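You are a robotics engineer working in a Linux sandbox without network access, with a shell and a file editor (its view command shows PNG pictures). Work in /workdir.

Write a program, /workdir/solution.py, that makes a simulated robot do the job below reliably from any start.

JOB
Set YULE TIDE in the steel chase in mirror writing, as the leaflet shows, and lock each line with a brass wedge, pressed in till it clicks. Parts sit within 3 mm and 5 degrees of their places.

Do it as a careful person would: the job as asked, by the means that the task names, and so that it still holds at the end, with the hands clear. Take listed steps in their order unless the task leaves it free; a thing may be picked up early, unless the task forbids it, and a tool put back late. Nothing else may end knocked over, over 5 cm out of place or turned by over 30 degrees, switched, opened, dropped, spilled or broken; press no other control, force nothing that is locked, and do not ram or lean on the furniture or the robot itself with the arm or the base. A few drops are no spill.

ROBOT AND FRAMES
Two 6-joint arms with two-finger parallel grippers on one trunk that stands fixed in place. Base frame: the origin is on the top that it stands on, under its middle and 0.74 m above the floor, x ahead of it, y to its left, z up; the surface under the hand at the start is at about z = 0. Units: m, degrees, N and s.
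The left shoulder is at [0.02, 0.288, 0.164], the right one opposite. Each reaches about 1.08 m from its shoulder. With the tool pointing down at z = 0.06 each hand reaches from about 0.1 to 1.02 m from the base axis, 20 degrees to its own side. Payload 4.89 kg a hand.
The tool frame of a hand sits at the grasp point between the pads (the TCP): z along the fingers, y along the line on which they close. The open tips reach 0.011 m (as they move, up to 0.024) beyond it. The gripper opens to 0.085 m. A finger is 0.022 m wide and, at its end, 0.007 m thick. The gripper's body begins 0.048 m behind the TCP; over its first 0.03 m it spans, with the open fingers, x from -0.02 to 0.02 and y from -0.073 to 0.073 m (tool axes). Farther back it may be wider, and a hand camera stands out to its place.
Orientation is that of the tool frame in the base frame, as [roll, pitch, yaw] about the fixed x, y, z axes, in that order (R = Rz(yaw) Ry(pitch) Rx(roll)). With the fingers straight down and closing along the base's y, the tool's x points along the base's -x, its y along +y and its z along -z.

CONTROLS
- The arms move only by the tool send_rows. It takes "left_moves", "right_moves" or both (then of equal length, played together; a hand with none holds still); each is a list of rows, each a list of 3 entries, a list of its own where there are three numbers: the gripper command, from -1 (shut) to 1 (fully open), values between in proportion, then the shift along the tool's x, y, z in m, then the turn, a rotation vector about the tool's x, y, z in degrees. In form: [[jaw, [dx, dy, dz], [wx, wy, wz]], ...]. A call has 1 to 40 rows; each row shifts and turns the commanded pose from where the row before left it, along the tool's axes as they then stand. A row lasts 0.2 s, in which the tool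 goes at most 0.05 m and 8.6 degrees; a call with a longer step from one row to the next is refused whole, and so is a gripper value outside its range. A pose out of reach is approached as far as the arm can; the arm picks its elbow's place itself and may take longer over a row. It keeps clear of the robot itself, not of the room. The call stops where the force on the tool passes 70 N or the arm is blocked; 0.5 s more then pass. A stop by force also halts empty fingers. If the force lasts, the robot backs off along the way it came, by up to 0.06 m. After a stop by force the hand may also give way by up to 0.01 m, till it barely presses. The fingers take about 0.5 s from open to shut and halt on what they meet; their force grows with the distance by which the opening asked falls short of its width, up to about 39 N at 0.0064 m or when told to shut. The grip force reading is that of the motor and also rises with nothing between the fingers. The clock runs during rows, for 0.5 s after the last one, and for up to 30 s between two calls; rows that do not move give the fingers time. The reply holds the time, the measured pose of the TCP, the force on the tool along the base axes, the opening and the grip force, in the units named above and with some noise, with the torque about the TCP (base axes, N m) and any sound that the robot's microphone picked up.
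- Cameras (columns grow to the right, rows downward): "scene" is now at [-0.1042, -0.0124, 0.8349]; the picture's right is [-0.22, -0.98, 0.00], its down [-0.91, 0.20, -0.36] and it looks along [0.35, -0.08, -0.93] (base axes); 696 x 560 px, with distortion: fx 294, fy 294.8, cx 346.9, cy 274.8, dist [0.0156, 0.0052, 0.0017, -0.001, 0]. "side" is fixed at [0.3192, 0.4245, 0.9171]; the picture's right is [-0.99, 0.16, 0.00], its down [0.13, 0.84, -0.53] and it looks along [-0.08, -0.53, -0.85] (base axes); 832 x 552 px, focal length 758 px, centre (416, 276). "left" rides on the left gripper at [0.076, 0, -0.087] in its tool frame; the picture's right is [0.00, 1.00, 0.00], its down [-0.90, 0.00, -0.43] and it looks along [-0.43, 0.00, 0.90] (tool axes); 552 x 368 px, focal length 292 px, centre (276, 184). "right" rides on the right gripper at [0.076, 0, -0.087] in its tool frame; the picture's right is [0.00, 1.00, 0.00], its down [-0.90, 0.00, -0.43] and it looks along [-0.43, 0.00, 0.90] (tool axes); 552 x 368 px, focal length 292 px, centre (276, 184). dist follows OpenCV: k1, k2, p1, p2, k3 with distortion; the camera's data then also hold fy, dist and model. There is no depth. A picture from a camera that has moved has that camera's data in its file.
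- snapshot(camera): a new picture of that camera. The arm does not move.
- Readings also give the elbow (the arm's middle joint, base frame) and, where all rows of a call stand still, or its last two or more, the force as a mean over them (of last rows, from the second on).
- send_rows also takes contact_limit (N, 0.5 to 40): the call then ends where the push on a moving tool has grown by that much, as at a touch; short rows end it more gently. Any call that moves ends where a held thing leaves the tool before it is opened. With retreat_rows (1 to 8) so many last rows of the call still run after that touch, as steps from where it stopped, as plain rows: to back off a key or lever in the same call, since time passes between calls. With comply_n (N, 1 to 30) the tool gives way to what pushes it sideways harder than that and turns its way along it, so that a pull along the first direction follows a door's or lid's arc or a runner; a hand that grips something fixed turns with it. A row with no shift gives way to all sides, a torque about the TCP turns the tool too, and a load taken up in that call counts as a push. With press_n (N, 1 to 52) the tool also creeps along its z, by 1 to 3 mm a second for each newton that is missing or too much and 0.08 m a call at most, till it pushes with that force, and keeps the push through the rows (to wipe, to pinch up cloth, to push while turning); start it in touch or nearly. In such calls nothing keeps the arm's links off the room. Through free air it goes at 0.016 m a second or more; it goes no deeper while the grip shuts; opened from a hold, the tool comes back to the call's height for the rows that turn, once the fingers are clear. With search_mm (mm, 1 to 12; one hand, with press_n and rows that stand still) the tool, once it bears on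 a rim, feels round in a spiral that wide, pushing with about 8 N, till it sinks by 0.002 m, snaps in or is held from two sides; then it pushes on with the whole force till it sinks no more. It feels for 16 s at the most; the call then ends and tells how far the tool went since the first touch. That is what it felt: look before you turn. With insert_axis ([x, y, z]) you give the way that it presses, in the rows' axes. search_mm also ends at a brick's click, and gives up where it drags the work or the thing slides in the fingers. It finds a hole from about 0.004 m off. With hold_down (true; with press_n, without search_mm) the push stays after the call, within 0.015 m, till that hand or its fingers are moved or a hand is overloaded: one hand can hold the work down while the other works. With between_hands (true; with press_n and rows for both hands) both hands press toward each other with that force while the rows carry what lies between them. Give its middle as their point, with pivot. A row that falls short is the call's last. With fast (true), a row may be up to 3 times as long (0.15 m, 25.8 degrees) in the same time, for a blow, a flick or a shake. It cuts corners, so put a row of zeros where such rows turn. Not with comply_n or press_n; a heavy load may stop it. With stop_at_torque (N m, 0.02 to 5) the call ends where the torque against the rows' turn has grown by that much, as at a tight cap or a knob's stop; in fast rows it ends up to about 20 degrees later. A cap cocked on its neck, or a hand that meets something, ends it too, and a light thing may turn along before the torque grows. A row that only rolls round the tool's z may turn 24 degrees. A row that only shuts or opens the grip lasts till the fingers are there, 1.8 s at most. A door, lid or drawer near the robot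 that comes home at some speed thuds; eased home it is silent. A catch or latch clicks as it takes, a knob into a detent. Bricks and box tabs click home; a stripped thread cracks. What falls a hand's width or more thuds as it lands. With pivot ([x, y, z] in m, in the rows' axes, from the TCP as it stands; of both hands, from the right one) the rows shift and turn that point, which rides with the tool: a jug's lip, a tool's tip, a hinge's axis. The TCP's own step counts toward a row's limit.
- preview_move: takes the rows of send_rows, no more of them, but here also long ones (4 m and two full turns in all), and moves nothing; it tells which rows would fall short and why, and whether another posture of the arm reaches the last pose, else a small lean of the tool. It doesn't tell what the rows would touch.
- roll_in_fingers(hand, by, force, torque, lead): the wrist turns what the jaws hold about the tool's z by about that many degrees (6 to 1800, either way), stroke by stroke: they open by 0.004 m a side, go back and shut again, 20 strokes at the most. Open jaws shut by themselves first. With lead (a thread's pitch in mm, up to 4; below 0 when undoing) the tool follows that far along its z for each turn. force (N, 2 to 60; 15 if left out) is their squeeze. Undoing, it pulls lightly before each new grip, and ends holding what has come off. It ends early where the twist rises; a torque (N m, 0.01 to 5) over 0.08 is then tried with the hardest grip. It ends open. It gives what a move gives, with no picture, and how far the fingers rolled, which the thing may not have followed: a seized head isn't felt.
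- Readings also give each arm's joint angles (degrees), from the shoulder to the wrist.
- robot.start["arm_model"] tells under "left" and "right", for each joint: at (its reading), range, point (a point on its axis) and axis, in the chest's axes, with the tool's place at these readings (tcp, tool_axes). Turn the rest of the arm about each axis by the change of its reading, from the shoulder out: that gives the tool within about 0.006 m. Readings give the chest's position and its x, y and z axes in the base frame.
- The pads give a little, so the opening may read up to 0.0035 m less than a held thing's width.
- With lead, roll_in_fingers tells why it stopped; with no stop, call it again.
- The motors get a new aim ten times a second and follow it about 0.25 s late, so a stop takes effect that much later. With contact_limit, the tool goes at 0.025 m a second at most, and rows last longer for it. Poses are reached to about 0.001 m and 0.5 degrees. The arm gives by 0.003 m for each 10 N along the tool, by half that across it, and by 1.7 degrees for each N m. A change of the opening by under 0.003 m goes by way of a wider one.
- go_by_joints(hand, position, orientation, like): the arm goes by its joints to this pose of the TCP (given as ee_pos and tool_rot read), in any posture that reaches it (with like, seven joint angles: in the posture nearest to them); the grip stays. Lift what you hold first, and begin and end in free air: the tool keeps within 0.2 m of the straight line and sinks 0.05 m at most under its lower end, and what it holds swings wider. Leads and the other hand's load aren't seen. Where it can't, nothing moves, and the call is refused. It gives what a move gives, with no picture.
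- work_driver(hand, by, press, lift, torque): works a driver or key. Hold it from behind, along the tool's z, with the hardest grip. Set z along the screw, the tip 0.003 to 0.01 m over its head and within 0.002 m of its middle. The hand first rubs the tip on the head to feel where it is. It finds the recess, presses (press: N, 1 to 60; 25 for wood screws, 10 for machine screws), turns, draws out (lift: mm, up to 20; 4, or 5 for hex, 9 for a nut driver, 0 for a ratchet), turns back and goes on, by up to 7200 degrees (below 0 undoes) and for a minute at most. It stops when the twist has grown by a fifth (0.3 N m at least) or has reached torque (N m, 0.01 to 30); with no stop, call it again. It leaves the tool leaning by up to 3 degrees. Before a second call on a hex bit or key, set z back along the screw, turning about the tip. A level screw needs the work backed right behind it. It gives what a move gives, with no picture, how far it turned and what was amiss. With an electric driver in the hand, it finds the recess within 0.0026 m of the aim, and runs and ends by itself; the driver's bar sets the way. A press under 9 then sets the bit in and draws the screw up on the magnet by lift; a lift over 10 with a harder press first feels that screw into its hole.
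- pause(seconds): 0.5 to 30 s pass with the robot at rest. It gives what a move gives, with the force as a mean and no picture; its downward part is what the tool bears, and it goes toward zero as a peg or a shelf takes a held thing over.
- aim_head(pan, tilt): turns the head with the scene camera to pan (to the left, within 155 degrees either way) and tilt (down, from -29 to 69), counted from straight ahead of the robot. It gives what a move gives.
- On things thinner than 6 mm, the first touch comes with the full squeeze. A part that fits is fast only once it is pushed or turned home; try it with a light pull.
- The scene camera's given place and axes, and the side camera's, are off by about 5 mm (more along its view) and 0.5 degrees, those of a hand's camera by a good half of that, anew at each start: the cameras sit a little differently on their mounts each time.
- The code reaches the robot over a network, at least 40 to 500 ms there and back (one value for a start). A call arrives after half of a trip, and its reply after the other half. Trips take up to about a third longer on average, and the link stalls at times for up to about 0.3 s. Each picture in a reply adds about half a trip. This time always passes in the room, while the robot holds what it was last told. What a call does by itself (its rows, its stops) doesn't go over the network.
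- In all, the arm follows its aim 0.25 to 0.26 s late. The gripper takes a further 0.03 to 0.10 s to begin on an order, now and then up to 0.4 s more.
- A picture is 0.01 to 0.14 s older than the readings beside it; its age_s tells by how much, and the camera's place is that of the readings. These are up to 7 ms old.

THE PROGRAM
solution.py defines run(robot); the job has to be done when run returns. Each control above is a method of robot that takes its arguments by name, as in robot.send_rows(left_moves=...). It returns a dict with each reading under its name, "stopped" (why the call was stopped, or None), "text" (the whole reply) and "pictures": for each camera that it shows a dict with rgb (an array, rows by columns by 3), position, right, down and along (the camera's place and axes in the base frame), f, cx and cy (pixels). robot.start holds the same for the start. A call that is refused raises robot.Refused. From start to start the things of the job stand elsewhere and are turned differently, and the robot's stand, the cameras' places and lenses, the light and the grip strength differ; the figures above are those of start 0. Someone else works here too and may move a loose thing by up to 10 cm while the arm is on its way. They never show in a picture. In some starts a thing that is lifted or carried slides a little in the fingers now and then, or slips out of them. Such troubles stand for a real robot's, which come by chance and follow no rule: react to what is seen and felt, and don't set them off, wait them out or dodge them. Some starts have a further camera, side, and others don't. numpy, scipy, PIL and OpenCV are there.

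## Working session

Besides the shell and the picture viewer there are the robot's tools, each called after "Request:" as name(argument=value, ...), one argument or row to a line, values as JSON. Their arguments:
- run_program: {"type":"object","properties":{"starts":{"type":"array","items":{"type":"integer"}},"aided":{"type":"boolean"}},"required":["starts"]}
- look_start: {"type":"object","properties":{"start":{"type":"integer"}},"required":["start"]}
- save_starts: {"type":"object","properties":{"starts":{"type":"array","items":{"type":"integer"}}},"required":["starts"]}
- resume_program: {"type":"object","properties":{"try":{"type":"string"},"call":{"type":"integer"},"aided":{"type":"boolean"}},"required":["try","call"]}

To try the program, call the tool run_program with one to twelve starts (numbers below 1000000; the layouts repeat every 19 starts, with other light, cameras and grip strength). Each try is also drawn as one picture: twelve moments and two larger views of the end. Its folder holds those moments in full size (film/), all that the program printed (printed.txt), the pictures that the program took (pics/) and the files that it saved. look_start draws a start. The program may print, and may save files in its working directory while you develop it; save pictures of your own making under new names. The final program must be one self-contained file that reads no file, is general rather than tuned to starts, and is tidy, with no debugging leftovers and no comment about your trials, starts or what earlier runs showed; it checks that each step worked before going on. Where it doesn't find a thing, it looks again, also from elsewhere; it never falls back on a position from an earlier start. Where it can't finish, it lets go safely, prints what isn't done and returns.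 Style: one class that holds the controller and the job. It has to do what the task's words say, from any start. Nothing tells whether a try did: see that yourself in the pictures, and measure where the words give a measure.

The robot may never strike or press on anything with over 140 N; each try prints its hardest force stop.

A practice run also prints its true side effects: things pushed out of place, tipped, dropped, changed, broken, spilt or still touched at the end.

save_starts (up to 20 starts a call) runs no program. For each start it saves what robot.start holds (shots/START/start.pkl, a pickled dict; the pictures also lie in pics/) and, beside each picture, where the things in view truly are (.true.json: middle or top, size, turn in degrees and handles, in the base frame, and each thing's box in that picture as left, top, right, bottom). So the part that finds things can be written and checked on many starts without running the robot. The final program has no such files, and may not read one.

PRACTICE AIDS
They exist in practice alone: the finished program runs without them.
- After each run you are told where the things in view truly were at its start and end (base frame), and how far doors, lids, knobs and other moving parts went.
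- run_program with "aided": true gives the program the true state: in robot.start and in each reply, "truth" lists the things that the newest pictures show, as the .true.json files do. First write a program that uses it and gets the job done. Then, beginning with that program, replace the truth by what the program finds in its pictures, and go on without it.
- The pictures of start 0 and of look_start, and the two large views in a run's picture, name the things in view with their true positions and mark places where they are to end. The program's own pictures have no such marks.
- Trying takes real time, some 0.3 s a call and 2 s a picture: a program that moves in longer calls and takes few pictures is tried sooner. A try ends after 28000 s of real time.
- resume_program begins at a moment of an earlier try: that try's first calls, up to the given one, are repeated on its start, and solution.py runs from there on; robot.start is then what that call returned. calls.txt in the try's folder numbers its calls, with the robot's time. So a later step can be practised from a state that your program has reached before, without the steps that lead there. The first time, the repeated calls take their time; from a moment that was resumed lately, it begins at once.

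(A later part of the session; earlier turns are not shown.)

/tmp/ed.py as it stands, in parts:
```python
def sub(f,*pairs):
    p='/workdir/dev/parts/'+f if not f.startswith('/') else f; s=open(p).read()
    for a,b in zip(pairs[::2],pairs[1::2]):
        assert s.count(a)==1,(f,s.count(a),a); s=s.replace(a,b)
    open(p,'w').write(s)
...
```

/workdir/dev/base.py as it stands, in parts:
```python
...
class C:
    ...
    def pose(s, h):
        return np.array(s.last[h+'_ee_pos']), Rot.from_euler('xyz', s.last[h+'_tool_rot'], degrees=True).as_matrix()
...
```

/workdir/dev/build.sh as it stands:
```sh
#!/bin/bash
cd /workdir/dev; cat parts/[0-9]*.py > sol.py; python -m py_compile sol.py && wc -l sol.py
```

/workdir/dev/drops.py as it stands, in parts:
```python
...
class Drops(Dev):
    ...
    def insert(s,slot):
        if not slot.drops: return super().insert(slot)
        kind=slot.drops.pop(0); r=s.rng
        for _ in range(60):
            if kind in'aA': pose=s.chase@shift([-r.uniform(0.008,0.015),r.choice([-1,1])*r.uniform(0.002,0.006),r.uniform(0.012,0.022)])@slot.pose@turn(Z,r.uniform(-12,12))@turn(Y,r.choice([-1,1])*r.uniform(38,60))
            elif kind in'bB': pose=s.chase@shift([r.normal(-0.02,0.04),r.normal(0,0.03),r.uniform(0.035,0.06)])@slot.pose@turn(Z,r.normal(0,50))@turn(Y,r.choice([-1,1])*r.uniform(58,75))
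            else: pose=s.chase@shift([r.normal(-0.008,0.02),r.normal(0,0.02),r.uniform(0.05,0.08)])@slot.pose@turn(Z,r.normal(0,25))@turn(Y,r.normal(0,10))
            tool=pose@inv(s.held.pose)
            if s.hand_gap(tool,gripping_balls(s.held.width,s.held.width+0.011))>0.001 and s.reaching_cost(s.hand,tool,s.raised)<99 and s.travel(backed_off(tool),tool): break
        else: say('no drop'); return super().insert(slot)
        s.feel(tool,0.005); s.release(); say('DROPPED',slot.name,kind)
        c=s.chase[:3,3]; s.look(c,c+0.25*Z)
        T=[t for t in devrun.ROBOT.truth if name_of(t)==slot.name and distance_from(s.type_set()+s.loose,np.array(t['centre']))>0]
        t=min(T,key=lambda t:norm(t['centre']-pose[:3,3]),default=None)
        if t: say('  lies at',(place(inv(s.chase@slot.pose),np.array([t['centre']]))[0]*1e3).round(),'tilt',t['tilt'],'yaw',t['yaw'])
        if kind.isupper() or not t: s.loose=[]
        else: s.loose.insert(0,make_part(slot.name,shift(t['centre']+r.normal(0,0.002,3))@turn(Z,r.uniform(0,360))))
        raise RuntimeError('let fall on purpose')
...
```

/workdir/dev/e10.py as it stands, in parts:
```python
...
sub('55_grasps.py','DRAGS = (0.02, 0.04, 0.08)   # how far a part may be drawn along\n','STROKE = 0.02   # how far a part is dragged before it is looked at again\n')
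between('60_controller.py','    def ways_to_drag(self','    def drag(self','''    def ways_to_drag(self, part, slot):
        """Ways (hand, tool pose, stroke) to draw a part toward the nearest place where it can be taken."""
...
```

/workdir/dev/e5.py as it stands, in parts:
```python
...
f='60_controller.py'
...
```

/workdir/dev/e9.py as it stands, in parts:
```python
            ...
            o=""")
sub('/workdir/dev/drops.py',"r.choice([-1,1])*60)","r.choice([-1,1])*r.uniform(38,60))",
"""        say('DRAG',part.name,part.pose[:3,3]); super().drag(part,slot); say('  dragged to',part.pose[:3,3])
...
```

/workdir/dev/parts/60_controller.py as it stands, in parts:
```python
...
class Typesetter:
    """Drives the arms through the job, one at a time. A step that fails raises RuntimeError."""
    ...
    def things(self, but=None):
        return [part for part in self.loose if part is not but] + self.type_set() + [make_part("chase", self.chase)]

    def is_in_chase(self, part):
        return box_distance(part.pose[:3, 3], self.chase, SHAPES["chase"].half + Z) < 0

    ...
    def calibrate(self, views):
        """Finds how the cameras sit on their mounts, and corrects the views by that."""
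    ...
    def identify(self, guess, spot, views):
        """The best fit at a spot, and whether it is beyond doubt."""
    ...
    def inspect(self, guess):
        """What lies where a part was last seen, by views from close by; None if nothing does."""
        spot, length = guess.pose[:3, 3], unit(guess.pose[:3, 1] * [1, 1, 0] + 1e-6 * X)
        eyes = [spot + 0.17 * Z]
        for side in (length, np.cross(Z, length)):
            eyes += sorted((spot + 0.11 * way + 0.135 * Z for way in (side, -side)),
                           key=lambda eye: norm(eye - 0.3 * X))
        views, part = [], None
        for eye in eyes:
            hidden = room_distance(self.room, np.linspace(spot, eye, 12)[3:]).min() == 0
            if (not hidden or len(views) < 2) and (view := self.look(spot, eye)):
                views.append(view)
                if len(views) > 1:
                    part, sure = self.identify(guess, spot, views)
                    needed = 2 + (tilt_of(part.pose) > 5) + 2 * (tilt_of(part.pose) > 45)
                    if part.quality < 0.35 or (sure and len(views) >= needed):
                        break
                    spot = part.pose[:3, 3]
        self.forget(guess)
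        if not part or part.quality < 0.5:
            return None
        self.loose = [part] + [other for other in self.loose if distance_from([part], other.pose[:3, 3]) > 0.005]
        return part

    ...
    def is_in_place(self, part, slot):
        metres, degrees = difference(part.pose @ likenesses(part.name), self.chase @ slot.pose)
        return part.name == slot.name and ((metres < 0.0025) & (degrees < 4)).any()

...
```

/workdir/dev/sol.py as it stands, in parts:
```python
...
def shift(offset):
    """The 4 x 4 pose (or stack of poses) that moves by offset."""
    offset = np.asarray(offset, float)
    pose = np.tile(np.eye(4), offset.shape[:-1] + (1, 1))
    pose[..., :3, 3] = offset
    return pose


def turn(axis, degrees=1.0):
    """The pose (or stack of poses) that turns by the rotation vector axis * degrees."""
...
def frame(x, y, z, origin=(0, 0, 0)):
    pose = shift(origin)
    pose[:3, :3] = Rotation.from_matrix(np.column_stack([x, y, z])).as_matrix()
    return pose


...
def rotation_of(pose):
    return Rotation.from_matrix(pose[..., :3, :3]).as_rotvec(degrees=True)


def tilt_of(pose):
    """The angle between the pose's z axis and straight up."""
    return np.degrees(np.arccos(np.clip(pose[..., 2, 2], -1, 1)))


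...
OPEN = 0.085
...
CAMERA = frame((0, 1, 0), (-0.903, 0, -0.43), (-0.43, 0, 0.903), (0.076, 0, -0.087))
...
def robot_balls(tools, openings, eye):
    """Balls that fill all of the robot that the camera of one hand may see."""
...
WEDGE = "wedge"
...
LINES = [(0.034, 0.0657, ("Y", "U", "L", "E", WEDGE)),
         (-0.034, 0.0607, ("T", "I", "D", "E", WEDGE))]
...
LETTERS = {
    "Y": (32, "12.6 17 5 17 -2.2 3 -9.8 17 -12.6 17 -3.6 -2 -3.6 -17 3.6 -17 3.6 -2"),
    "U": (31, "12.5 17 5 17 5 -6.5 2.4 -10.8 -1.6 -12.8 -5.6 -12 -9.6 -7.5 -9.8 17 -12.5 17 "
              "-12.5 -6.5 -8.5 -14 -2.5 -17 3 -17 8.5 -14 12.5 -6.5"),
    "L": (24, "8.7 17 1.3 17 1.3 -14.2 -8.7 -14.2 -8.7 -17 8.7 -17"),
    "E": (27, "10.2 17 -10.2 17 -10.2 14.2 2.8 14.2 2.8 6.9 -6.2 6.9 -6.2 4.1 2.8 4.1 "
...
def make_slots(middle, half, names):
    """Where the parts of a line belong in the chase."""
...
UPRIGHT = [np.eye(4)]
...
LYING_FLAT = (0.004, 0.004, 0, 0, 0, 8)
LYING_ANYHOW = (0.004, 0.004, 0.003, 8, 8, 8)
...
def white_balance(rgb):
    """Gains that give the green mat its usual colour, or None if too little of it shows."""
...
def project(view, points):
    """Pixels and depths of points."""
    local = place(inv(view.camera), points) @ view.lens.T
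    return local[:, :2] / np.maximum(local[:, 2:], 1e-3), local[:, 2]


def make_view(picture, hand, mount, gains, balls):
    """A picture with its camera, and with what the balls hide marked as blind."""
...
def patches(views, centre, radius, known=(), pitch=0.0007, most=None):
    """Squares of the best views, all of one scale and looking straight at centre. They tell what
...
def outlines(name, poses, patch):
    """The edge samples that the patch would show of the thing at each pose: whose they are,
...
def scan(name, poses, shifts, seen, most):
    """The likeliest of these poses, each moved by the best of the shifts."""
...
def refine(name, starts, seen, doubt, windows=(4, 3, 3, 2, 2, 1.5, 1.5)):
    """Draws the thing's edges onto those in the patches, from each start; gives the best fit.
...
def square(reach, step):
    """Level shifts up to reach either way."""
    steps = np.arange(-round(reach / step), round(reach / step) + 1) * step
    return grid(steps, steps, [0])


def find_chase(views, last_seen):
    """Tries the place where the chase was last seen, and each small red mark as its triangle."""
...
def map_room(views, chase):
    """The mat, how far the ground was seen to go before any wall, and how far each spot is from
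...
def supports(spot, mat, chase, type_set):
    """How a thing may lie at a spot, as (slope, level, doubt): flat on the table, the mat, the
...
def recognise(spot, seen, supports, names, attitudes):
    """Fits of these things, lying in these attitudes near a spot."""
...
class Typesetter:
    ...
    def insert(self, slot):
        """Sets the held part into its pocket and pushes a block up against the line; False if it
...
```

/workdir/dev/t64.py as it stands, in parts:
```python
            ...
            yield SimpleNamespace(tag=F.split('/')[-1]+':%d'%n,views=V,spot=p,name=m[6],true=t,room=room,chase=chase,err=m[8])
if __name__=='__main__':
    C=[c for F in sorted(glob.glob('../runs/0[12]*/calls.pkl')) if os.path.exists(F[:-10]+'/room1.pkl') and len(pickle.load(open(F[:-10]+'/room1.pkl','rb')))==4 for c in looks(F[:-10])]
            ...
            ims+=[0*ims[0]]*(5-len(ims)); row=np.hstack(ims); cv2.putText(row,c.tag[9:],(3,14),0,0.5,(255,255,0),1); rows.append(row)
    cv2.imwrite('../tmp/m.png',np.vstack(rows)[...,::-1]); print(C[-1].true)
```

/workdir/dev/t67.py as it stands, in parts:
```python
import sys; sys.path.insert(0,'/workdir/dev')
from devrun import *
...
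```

View /workdir/runs/031_start229/film.png

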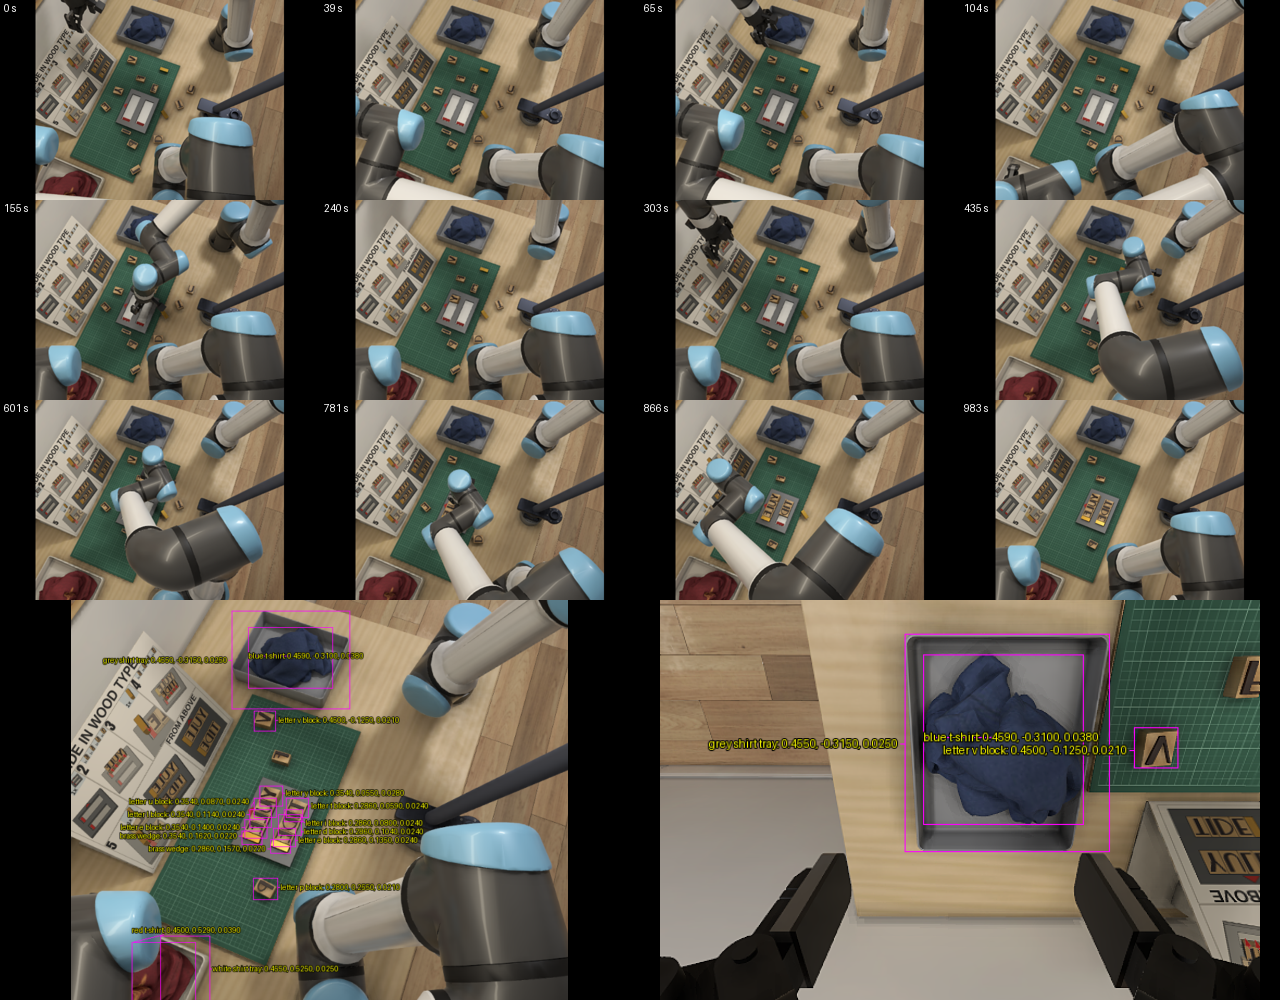

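```bash
cd /workdir/runs/031_start229; ls . ; ls pics | head -150 | tr '\n' ' '; sed -n 150,330p calls.txt | cut -c1-150
```

```text
calls.txt
film
film.png
pics
printed.txt
solution.py
000_left.json 000_left.png 000_right.json 000_right.png 000_scene.json 000_scene.png 000_side.json 000_side.png 010_right.json 010_right.png 017_left.json 017_left.png 023_left.json 023_left.png 027_left.json 027_left.png 036_right.json 036_right.png 040_right.json 040_right.png 045_right.json 045_right.png 050_right.json 050_right.png 054_right.json 054_right.png 059_right.json 059_right.png 065_right.json 065_right.png 070_right.json 070_right.png 077_right.json 077_right.png 083_right.json 083_right.png 087_right.json 087_right.png 096_left.json 096_left.png 100_left.json 100_left.png 105_left.json 105_left.png 110_left.json 110_left.png 114_left.json 114_left.png 119_left.json 119_left.png 126_left.json 126_left.png 130_left.json 130_left.png 135_left.json 135_left.png 139_left.json 139_left.png 144_left.json 144_left.png 148_left.json 148_left.png 156_right.json 156_right.png 161_right.json 161_right.png 165_right.json 165_right.png 170_right.json 170_right.png 177_left.json 177_left.png 182_left.json 182_left.png 195_left.json 195_left.png 204_left.json 204_left.png 210_right.json 210_right.png 214_right.json 214_right.png 219_right.json 219_right.png 225_left.json 225_left.png 229_left.json 229_left.png 234_left.json 234_left.png 238_left.json 238_left.png 243_left.json 243_left.png 247_left.json 247_left.png 251_left.json 251_left.png 256_left.json 256_left.png 260_left.json 260_left.png 264_left.json 264_left.png 268_left.json 268_left.png 275_right.json 275_right.png 279_right.json 279_right.png 283_right.json 283_right.png 287_right.json 287_right.png 294_right.json 294_right.png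 298_right.json 298_right.png 302_right.json 302_right.png 306_right.json 306_right.png 310_right.json 310_right.png 315_right.json 315_right.png 319_right.json 319_right.png 324_right.json 324_right.png 329_right.json 329_right.png 336_left.json 336_left.png 341_left.json 341_left.png 353_left.json 353_left.png 371_left.json 371_left.png 375_left.json 375_left.png 379_left.json 379_left.png 384_left.json 384_left.png 388_left.json 388_left.png 394_left.json 394_left.png 150 185.8 s preview_move
151 189.6 s send_rows
152 190.7 s pause
153 190.7 s snapshot
154 191.9 s send_rows
155 192.0 s preview_move
156 195.2 s send_rows
157 196.2 s pause
158 196.3 s snapshot
159 198.7 s send_rows
160 199.9 s send_rows
161 201.1 s send_rows
162 202.2 s send_rows
163 205.8 s send_rows
164 207.3 s send_rows
165 208.5 s send_rows
166 208.6 s preview_move
167 214.3 s send_rows
168 215.4 s pause
169 215.5 s snapshot
170 218.2 s send_rows
171 219.2 s send_rows
172 220.2 s send_rows
173 221.4 s send_rows
174 221.5 s preview_move
175 224.9 s send_rows
176 225.9 s pause
177 226.0 s snapshot
178 226.2 s preview_move
179 229.1 s send_rows
180 229.2 s preview_move
181 231.8 s send_rows
182 232.8 s pause
183 232.9 s snapshot
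184 233.3 s preview_move
185 236.0 s send_rows
186 237.1 s pause
187 237.1 s snapshot
188 237.3 s preview_move
189 239.9 s send_rows
190 241.0 s pause
191 241.0 s snapshot
192 241.2 s preview_move
193 242.6 s send_rows
194 242.7 s preview_move
195 245.0 s send_rows
196 246.1 s pause
197 246.2 s snapshot
198 246.3 s preview_move
199 248.9 s send_rows
200 250.0 s pause
201 250.0 s snapshot
202 250.2 s preview_move
203 255.5 s send_rows
204 256.6 s pause
205 256.6 s snapshot
206 256.8 s preview_move
207 259.5 s send_rows
208 260.6 s pause
209 260.6 s snapshot
210 260.7 s preview_move
211 269.1 s send_rows
212 270.2 s pause
213 270.2 s snapshot
214 270.4 s preview_move
215 274.1 s send_rows
216 275.2 s pause
217 275.3 s snapshot
218 275.4 s preview_move
219 278.2 s send_rows
220 279.2 s pause
221 279.3 s snapshot
222 279.4 s preview_move
223 283.0 s send_rows
224 284.1 s pause
225 284.1 s snapshot
226 284.3 s preview_move
227 286.1 s send_rows
228 287.1 s pause
229 287.2 s snapshot
230 287.4 s preview_move
231 289.4 s send_rows
232 290.4 s pause
233 290.5 s snapshot
234 290.6 s preview_move
235 293.4 s send_rows
236 294.4 s pause
237 294.5 s snapshot
238 294.6 s preview_move
239 297.0 s send_rows
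240 297.1 s preview_move
241 302.8 s send_rows
242 303.9 s pause
243 303.9 s snapshot
244 304.1 s preview_move
245 306.6 s send_rows
246 307.7 s pause
247 307.8 s snapshot
248 307.9 s preview_move
249 310.2 s send_rows
250 311.3 s pause
251 311.4 s snapshot
252 311.5 s preview_move
253 315.2 s send_rows
254 316.3 s pause
255 316.4 s snapshot
256 316.7 s preview_move
257 318.6 s send_rows
258 320.4 s send_rows
259 321.4 s send_rows
260 322.5 s pause
261 322.5 s snapshot
262 322.7 s preview_move
263 326.3 s send_rows
264 327.3 s pause
265 327.4 s snapshot
266 327.6 s preview_move
267 329.3 s send_rows
268 330.4 s pause
269 330.4 s snapshot
270 330.6 s preview_move
271 332.4 s send_rows
272 333.4 s pause
273 333.5 s snapshot
274 333.7 s preview_move
275 336.0 s send_rows
276 337.1 s pause
277 337.1 s snapshot
278 348.6 s preview_move
279 350.0 s send_rows
280 351.0 s pause
281 351.1 s snapshot
282 351.2 s preview_move
283 353.2 s send_rows
284 354.2 s pause
285 354.3 s snapshot
286 357.6 s send_rows
287 357.6 s preview_move
288 361.0 s send_rows
289 362.1 s pause
290 362.1 s snapshot
291 363.2 s send_rows
292 363.3 s preview_move
293 364.5 s send_rows
294 365.5 s pause
295 365.6 s snapshot
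296 365.7 s preview_move
297 369.3 s send_rows
298 369.4 s preview_move
299 373.1 s send_rows
300 374.1 s pause
301 374.2 s snapshot
302 377.2 s send_rows
303 377.3 s preview_move
304 380.6 s send_rows
305 381.7 s pause
306 381.7 s snapshot
307 384.1 s send_rows
308 385.3 s send_rows
309 386.5 s send_rows
310 387.7 s send_rows
311 391.0 s send_rows
312 392.5 s send_rows
313 393.7 s send_rows
314 393.7 s preview_move
315 394.5 s send_rows
316 395.6 s pause
317 395.6 s snapshot
318 397.9 s send_rows
319 399.0 s send_rows
320 400.2 s send_rows
321 401.4 s send_rows
322 402.7 s send_rows
323 403.9 s send_rows
324 405.1 s send_rows
325 407.4 s send_rows
326 408.2 s send_rows
327 410.8 s send_rows
328 411.7 s send_rows
329 412.9 s send_rows
330 413.9 s send_rows
```

```bash
cd /workdir/runs/031_start229; sed -n 330,420p calls.txt | tr '\n' ';' | sed 's/ s / /g;s/send_rows/S/g;s/preview_move/p/g'; echo; cat pics/336_left.json; cat > /workdir/dev/t71.py <<'E'
import sys,glob,json; sys.path.insert(0,'/workdir/dev')
from sol import *
def load(F):
    calls=[l.split() for l in open(F+'/calls.txt')]; S=[(int(c[0]),float(c[1])) for c in calls if c[-1]=='snapshot']
    P=sorted((p for p in glob.glob(F+'/pics/*.png') if not p.split('/')[-1].startswith('000')),key=lambda p:int(p.split('/')[-1].split('_')[0])); assert len(P)==len(S),(len(P),len(S))
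    for (n,t),p in zip(S,P):
        j=json.load(open(p[:-3]+'json')); j['rgb']=cv2.imread(p)[...,::-1].copy(); yield n,t,p.split('_')[-1][:-4],j
if __name__=='__main__':
    F,a,b=sys.argv[1],int(sys.argv[2]),int(sys.argv[3]); spot=np.array(sys.argv[4:7],float); ims=[]
    for n,t,h,j in load(F):
        if a<=n<=b:
            v=make_view(j,h,np.eye(4),np.ones(3,np.float32),np.zeros((1,4))); px=project(v,spot[None])[0][0]
            if not(0<px[0]<552 and 0<px[1]<368): continue
            w=int(0.11*j['f']/norm(spot-v.camera[:3,3])); im=cv2.resize(cv2.getRectSubPix(v.rgb,(w,w),tuple(map(float,px))),(300,300),interpolation=cv2.INTER_CUBIC); cv2.putText(im,'%d %s %.0fs'%(n,h,t),(3,14),0,0.5,(255,255,0),1); ims.append(im)
    ims=ims[:20]; ims+=[0*ims[0]]*(-len(ims)%5); cv2.imwrite('/workdir/tmp/m.png',np.vstack([np.hstack(ims[i:i+5]) for i in range(0,len(ims),5)])[...,::-1])
E
cd /workdir; python dev/t71.py runs/031_start229 278 420 0.354 0.06 0.03
```

```text
330 413.9 S;331 414.0 p;332 415.2 S;333 416.2 pause;334 416.3 snapshot;335 416.5 p;336 417.9 S;337 418.9 pause;338 419.0 snapshot;339 419.2 p;340 422.4 S;341 423.4 pause;342 423.5 snapshot;343 424.6 S;344 424.7 p;345 425.7 S;346 426.8 pause;347 426.8 snapshot;348 427.0 p;349 428.5 S;350 429.6 pause;351 429.7 snapshot;352 432.6 S;353 432.8 p;354 434.7 S;355 435.8 pause;356 435.9 snapshot;357 436.0 p;358 439.4 S;359 440.4 pause;360 440.5 snapshot;361 441.7 S;362 441.7 p;363 444.7 S;364 445.8 pause;365 445.8 snapshot;366 448.3 S;367 451.7 S;368 453.1 S;369 454.3 S;370 454.4 p;371 457.6 S;372 458.6 pause;373 458.7 snapshot;374 460.9 S;375 462.1 S;376 463.2 S;377 464.4 S;378 466.0 S;379 467.1 S;380 468.3 S;381 469.5 S;382 470.9 S;383 472.0 S;384 472.8 S;385 473.9 S;386 478.0 S;387 478.7 S;388 479.5 S;389 482.7 S;390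 483.7 S;391 484.8 S;392 485.9 S;393 485.9 p;394 490.9 S;395 492.0 pause;396 492.0 snapshot;397 492.9 S;398 493.0 p;399 495.2 S;400 496.3 pause;401 496.3 snapshot;402 496.4 p;403 497.6 S;404 498.7 pause;405 498.7 snapshot;406 499.1 p;407 502.1 S;408 502.1 p;409 502.2 p;410 502.3 p;411 506.8 S;412 507.8 S;413 507.8 p;414 513.6 S;415 514.6 pause;416 514.7 snapshot;417 517.1 S;418 518.3 S;419 521.6 S;420 523.1 S;
{"position": [0.243, 0.061, 0.1589], "right": [0.0007, 1.0, 0.003], "down": [0.7002, -0.0026, 0.7139], "along": [0.7139, 0.0015, -0.7002], "f": 292.5, "cx": 276.0, "cy": 184.0, "age_s": 0.041}
```

View /workdir/tmp/m.png

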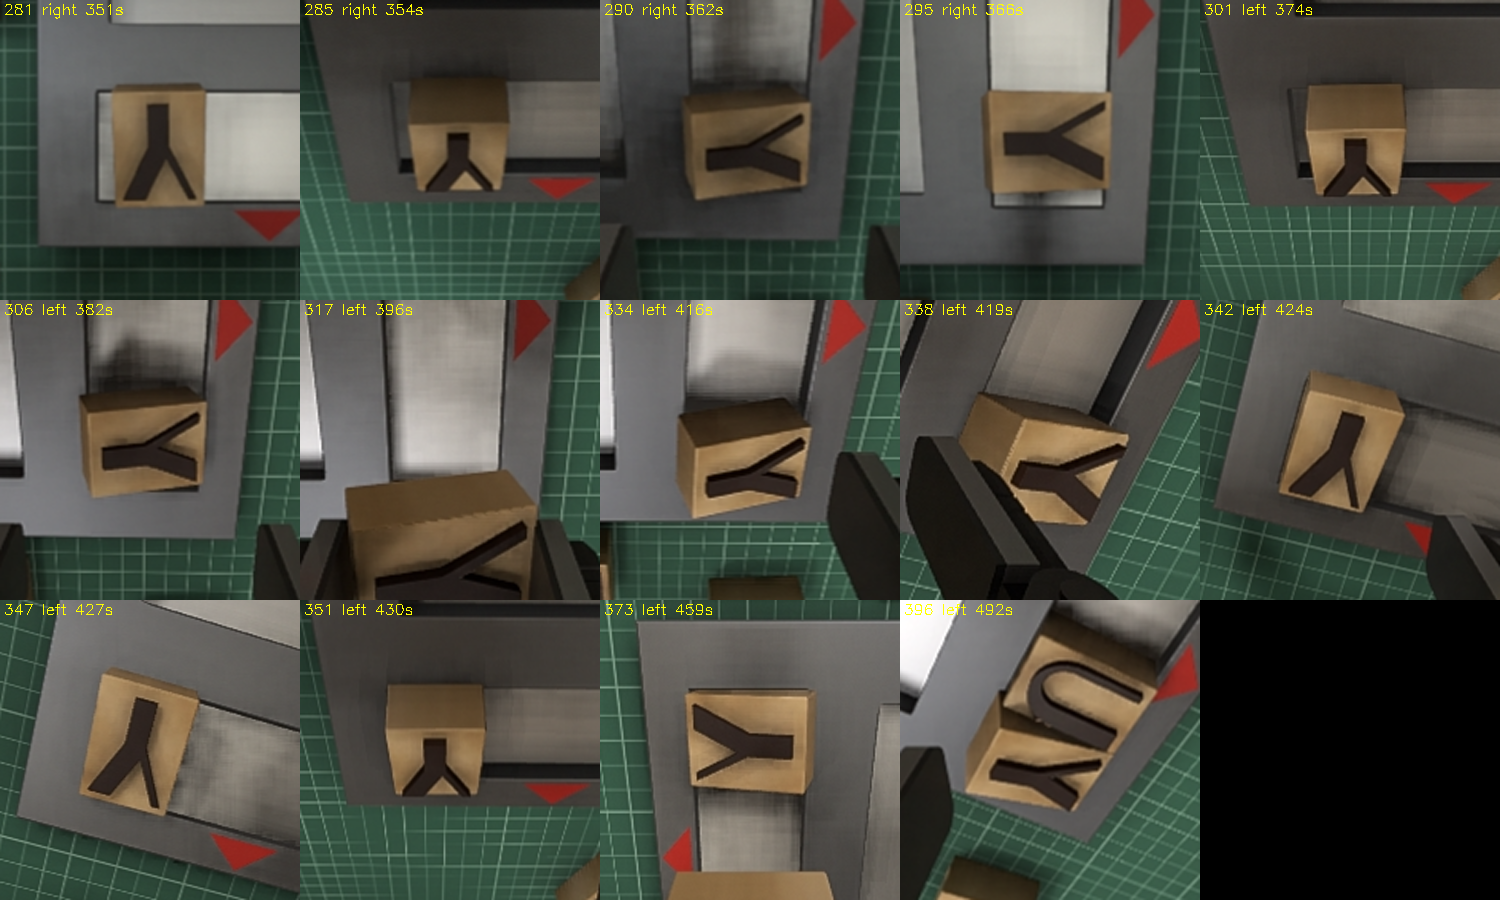

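```bash
cd /workdir/dev; export OMP_NUM_THREADS=1 OPENBLAS_NUM_THREADS=1; cat > t72.py <<'E'
from t71 import *
import pickle
np.set_printoptions(suppress=True,precision=3,linewidth=170)
def views_of(F,widths={}):
    G={}; V={}
    for n,t,h,j in load(F):
        if G.get(h) is None: G[h]=white_balance(j['rgb'])
        tool=frame(j['right'],j['down'],j['along'],j['position'])@inv(CAMERA)
        V[n]=make_view(j,h,np.eye(4),G[h],robot_balls({h:tool},{h:widths.get(n,OPEN)},h))
    first=[v for n,v in V.items() if n<150]
    chase=find_chase(first[:2],None).pose; chase,mounts=calibrate(first,chase)
    for v in V.values(): v.camera=v.camera@mounts[v.hand]
    t=Typesetter.__new__(Typesetter); t.chase=chase; t.room=map_room(first,chase); t.loose=[]; t.held=None; t.slots=[s for l in LINES for s in make_slots(*l)]
    return t,V
if __name__=='__main__':
    t,V=views_of('../runs/031_start229',{290:0.056,306:0.056}); pickle.dump((t.__dict__,{n:v for n,v in V.items() if 278<n<400 or n>740}),open('../tmp/s229.pkl','wb'))
    print(t.chase); slot=t.slots[0]; P=t.chase@slot.pose
    def show(f): d=inv(P)@f.pose; return '%s q%.2f m%.3f d%s r%s'%(f.name,f.quality,f.merit,(d[:3,3]*1e3).round(1),rotation_of(d).round(1))
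    for ns in([281,285],[295,301],[347,351],[334],[334,338],[334,338,342]):
        vs=[V[n] for n in ns]; p,sure=t.identify(None,P[:3,3],vs); print(ns,show(p),sure,t.is_in_place(p,slot))
        seen=patches(vs,P[:3,3],0.05,t.things())
        print('    flat',show(refine('Y',P[None],seen,LYING_FLAT)))
        print('    free',show(refine('Y',P[None],seen,LYING_ANYHOW)))
        print('    free from best',show(refine('Y',p.pose[None],seen,LYING_ANYHOW)))
E
python t72.py
```

```text
[[-0.     1.     0.     0.319]
 [-1.    -0.     0.     0.105]
 [ 0.     0.     1.     0.   ]
 [ 0.     0.     0.     1.   ]]
[281, 285] Y q0.72 m0.227 d[-7.4  0.9  0. ] r[0. 0. 1.] True False
    flat Y q0.21 m-0.035 d[-3.3  0.3  0. ] r[0.  0.  9.9]
    free Y q0.26 m-0.012 d[-2.2  0.2  2.4] r[  1.4 -14.8   7.3]
    free from best Y q0.72 m0.223 d[-7.4 -0.5  6.6] r[-7.7  1.1  1.2]
[295, 301] Y q0.67 m0.200 d[-7.5  0.7  0. ] r[0.  0.  0.8] True False
    flat Y q0.21 m-0.038 d[-3.1  0.1  0. ] r[0.  0.  7.1]
    free Y q0.18 m-0.048 d[-1.   0.8 -0.8] r[ 18.1 -13.    6.2]
    free from best Y q0.68 m0.198 d[-7.6 -0.7  7.1] r[-8.   1.4  0.4]
[347, 351] Y q0.70 m0.218 d[-0.4  0.7  0. ] r[0.  0.  0.9] True True
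    flat Y q0.70 m0.218 d[-0.4  0.7  0. ] r[0.  0.  0.9]
    free Y q0.74 m0.230 d[-0.7 -0.8  7.2] r[-8.   1.1  0.8]
    free from best Y q0.74 m0.230 d[-0.7 -0.8  7.2] r[-7.9  1.2  0.8]
[334] Y q0.82 m0.141 d[-0.9 -0.6  3.9] r[-15.6  -0.7   1. ] True False
    flat Y q0.50 m0.063 d[2.9 0.9 0. ] r[ 0.   0.  13.7]
    free Y q0.82 m0.157 d[ 0.1 -0.3  2.7] r[-15.   -0.9   1.1]
    free from best Y q0.82 m0.157 d[-0.5 -0.5  3.4] r[-15.5  -0.9   0.9]
[334, 338] Y q0.81 m0.219 d[-1.8 -0.8  4.9] r[-15.2  -0.8   0.9] True False
    flat Y q0.43 m0.061 d[2.4 1.7 0. ] r[ 0.  0. 13.]
    free Y q0.81 m0.241 d[-1.8 -0.8  4.8] r[-15.1  -0.7   0.9]
    free from best Y q0.81 m0.243 d[-1.8 -0.8  4.9] r[-15.2  -0.8   0.9]
[334, 338, 342] Y q0.84 m0.335 d[-0.9 -0.5  3.6] r[-14.7   0.3   0.9] True False
    flat Y q0.48 m0.123 d[-1.2  1.1  0. ] r[ 0.  0. -1.]
    free Y q0.83 m0.362 d[-0.9 -0.5  3.5] r[-14.6  -0.    0.9]
    free from best Y q0.84 m0.364 d[-0.9 -0.5  3.6] r[-14.7   0.    0.8]
```

```bash
cd /workdir/dev; export OMP_NUM_THREADS=1 OPENBLAS_NUM_THREADS=1; cat > t73.py <<'E'
from t72 import *
d,V=pickle.load(open('../tmp/s229.pkl','rb')); t=Typesetter.__new__(Typesetter); t.__dict__=d
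slot=t.slots[0]; P=t.chase@slot.pose
def show(f): d=inv(P)@f.pose; return '%s q%.2f m%.3f d%s r%s'%(f.name,f.quality,f.merit,(d[:3,3]*1e3).round(1),rotation_of(d).round(1))
true=refine('Y',P[None],patches([V[n] for n in(334,338,342)],P[:3,3],0.05,t.things()),LYING_ANYHOW).pose
rows=[]
for ns in([347,351],[347],[351],[334,338,342,347,351]):
    vs=[V[n] for n in ns]; seen=patches(vs,P[:3,3],0.05,t.things()); print(ns,[(inv(P)@v.camera)[:3,3] for v in vs])
    f=refine('Y',true[None],seen,LYING_ANYHOW); print('   ',show(f))
    if len(ns)==2:
        for slope,level,doubt in supports(P[:3,3],t.room.mat,t.chase,[]):
            g=recognise(P[:3,3],seen,[(slope,level,doubt)],['Y'],UPRIGHT)[0]
            poses=shift([*P[:2,3],level+0.0115])@slope@turn(Z,np.arange(0,360,12))
            print('  ',rotation_of(slope).round(),level,show(g),scan('Y',poses,square(0.018,0.0036),seen,4)[1])
        for g in recognise(P[:3,3],seen,supports(P[:3,3],t.room.mat,t.chase,[]),[*LETTERS,WEDGE],UPRIGHT): print('     ',show(g))
for pose in (f.pose,P):
    ims=[]
    for p in seen:
        im=cv2.resize(cv2.warpPerspective(p.view.rgb,p.warp,p.clear.shape,flags=cv2.INTER_CUBIC),None,fx=2.5,fy=2.5,interpolation=cv2.INTER_CUBIC); e=outlines('Y',pose[None],p)
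        for px,l in zip(e.pixels,e.length):
            if l>0: cv2.circle(im,tuple(int(round((c+0.5)*2.5-0.5)) for c in px),1,(0,255,255),-1)
        ims.append(im)
    rows.append(np.hstack(ims))
cv2.imwrite('../tmp/m.png',np.vstack(rows)[...,::-1])
E
python t73.py
```

```text
[347, 351] [array([-0.001, -0.002,  0.17 ]), array([-0.001, -0.111,  0.135])]
    Y q0.74 m0.228 d[-0.6 -0.8  7.2] r[-8.3  0.9  0.8]
   [0. 0. 0.] 0.022 Y q0.55 m0.143 d[-0.5 -0.4 10. ] r[0.  0.  0.7] [0.104 0.099 0.053 0.047]
   [0. 0. 0.] 0.012 Y q0.70 m0.218 d[-0.4  0.7  0. ] r[0.  0.  0.9] [0.134 0.115 0.077 0.073]
   [ -0. -18.   0.] 0.018 Y q0.74 m0.214 d[-0.7 -0.3  5.2] r[-0.8  1.2  1.1] [0.112 0.102 0.075 0.071]
   [ 0. 18.  0.] 0.018 Y q0.74 m0.205 d[-0.6 -0.9  7.3] r[-8.4  0.8  0.7] [0.132 0.124 0.073 0.065]
   [18. -0.  0.] 0.018 Y q0.74 m0.207 d[-0.7 -0.9  7.3] r[-8.   1.8  0.9] [0.115 0.096 0.094 0.086]
   [-18.   0.   0.] 0.018 Y q0.74 m0.205 d[-0.5 -0.8  7.3] r[-8.   0.2  0.6] [0.11  0.102 0.054 0.047]
      Y q0.70 m0.218 d[-0.4  0.7  0. ] r[0.  0.  0.9]
      Y q0.74 m0.205 d[-0.6 -0.9  7.3] r[-8.4  0.8  0.7]
      Y q0.74 m0.207 d[-0.7 -0.9  7.3] r[-8.   1.8  0.9]
      Y q0.74 m0.214 d[-0.7 -0.3  5.2] r[-0.8  1.2  1.1]
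      Y q0.74 m0.205 d[-0.5 -0.8  7.3] r[-8.   0.2  0.6]
      V q0.33 m0.023 d[-1.3  1.2  5.7] r[-7.3 -0.3  0.1]
      Y q0.55 m0.143 d[-0.5 -0.4 10. ] r[0.  0.  0.7]
      T q0.64 m0.174 d[-0.3 -1.6  8.9] r[-8.1 -0.1  0.4]
      T q0.47 m0.096 d[-0.4 -0.6 10. ] r[0.  0.  0.8]
      T q0.34 m0.028 d[0.2 0.  0. ] r[  0.    0.  179.4]
[347] [array([-0.001, -0.002,  0.17 ])]
    Y q0.89 m0.176 d[-0.5 -1.1  4.5] r[-13.3   0.5   0.8]
[351] [array([-0.001, -0.111,  0.135])]
    Y q0.59 m0.081 d[-0.7  0.2  6.5] r[-7.6  0.3  0.9]
[334, 338, 342, 347, 351] [array([-0.13 , -0.035,  0.156]), array([-0.052, -0.115,  0.157]), array([ 0.029, -0.035,  0.156]), array([-0.001, -0.002,  0.17 ]), array([-0.001, -0.111,  0.135])]
    Y q0.84 m0.617 d[-0.7 -0.6  3.7] r[-14.5   0.2   0.9]
```

View /workdir/tmp/m.png

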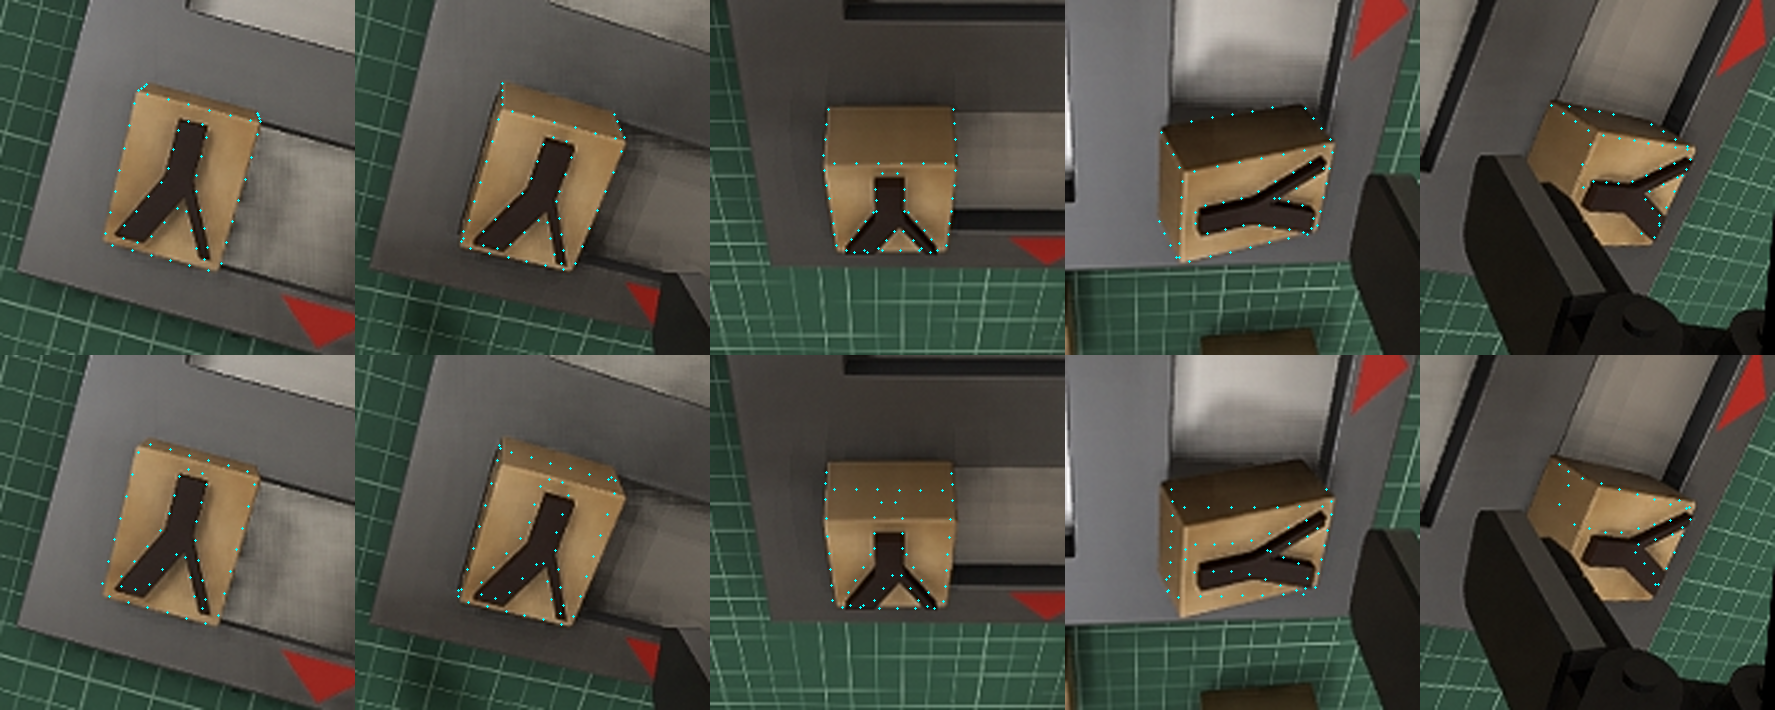

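```bash
cd /workdir/dev; export OMP_NUM_THREADS=1 OPENBLAS_NUM_THREADS=1; python - <<'E'
from ed import *
sub('60_controller.py',
'''                    needed = 2 + (tilt_of(part.pose) > 5) + 2 * (tilt_of(part.pose) > 45)
''',
'''                    needed = 2 + (tilt_of(part.pose) > 5) + 2 * (tilt_of(part.pose) > 45 or self.is_in_chase(part))
''')
sub('/workdir/dev/drops.py',
"""            elif kind in'bB':""",
"""            elif kind in'cC': pose=s.chase@shift([-r.uniform(0.001,0.008)*(slot.name!=WEDGE),r.choice([-1,1])*r.uniform(0.001,0.003),r.uniform(0.015,0.06)])@slot.pose@turn(Z,r.uniform(-2,2))
            elif kind in'bB':""")
E
./build.sh; cat > t74.py <<'E'
from t72 import *
d,V=pickle.load(open('../tmp/s229.pkl','rb')); t=Typesetter.__new__(Typesetter); t.__dict__=d
slot=t.slots[0]; P=t.chase@slot.pose
def show(f): d=inv(P)@f.pose; return '%s q%.2f m%.3f d%s r%s'%(f.name,f.quality,f.merit,(d[:3,3]*1e3).round(1),rotation_of(d).round(1))
for ns in([347,351,334],[347,351,351,334],[295,301,306]):
    p,sure=t.identify(None,P[:3,3],[V[n] for n in ns]); print(ns,show(p),sure,t.is_in_place(p,slot))
E
python t74.py; cat > ../solution.py <<'E'
import sys; sys.path.insert(0,'/workdir/dev')
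import drops
def run(robot): drops.run(robot,{i:'c' for i in range(10)})
E
```

```text
1581 sol.py
[347, 351, 334] Y q0.84 m0.374 d[-0.5 -0.7  3.7] r[-14.9  -0.3   0.8] True False
[347, 351, 351, 334] Y q0.82 m0.461 d[-0.6 -0.7  3.9] r[-14.4  -0.3   0.8] True False
[295, 301, 306] Y q0.73 m0.298 d[-8.  -0.8  2.9] r[-13.1   1.1   1. ] True False
```

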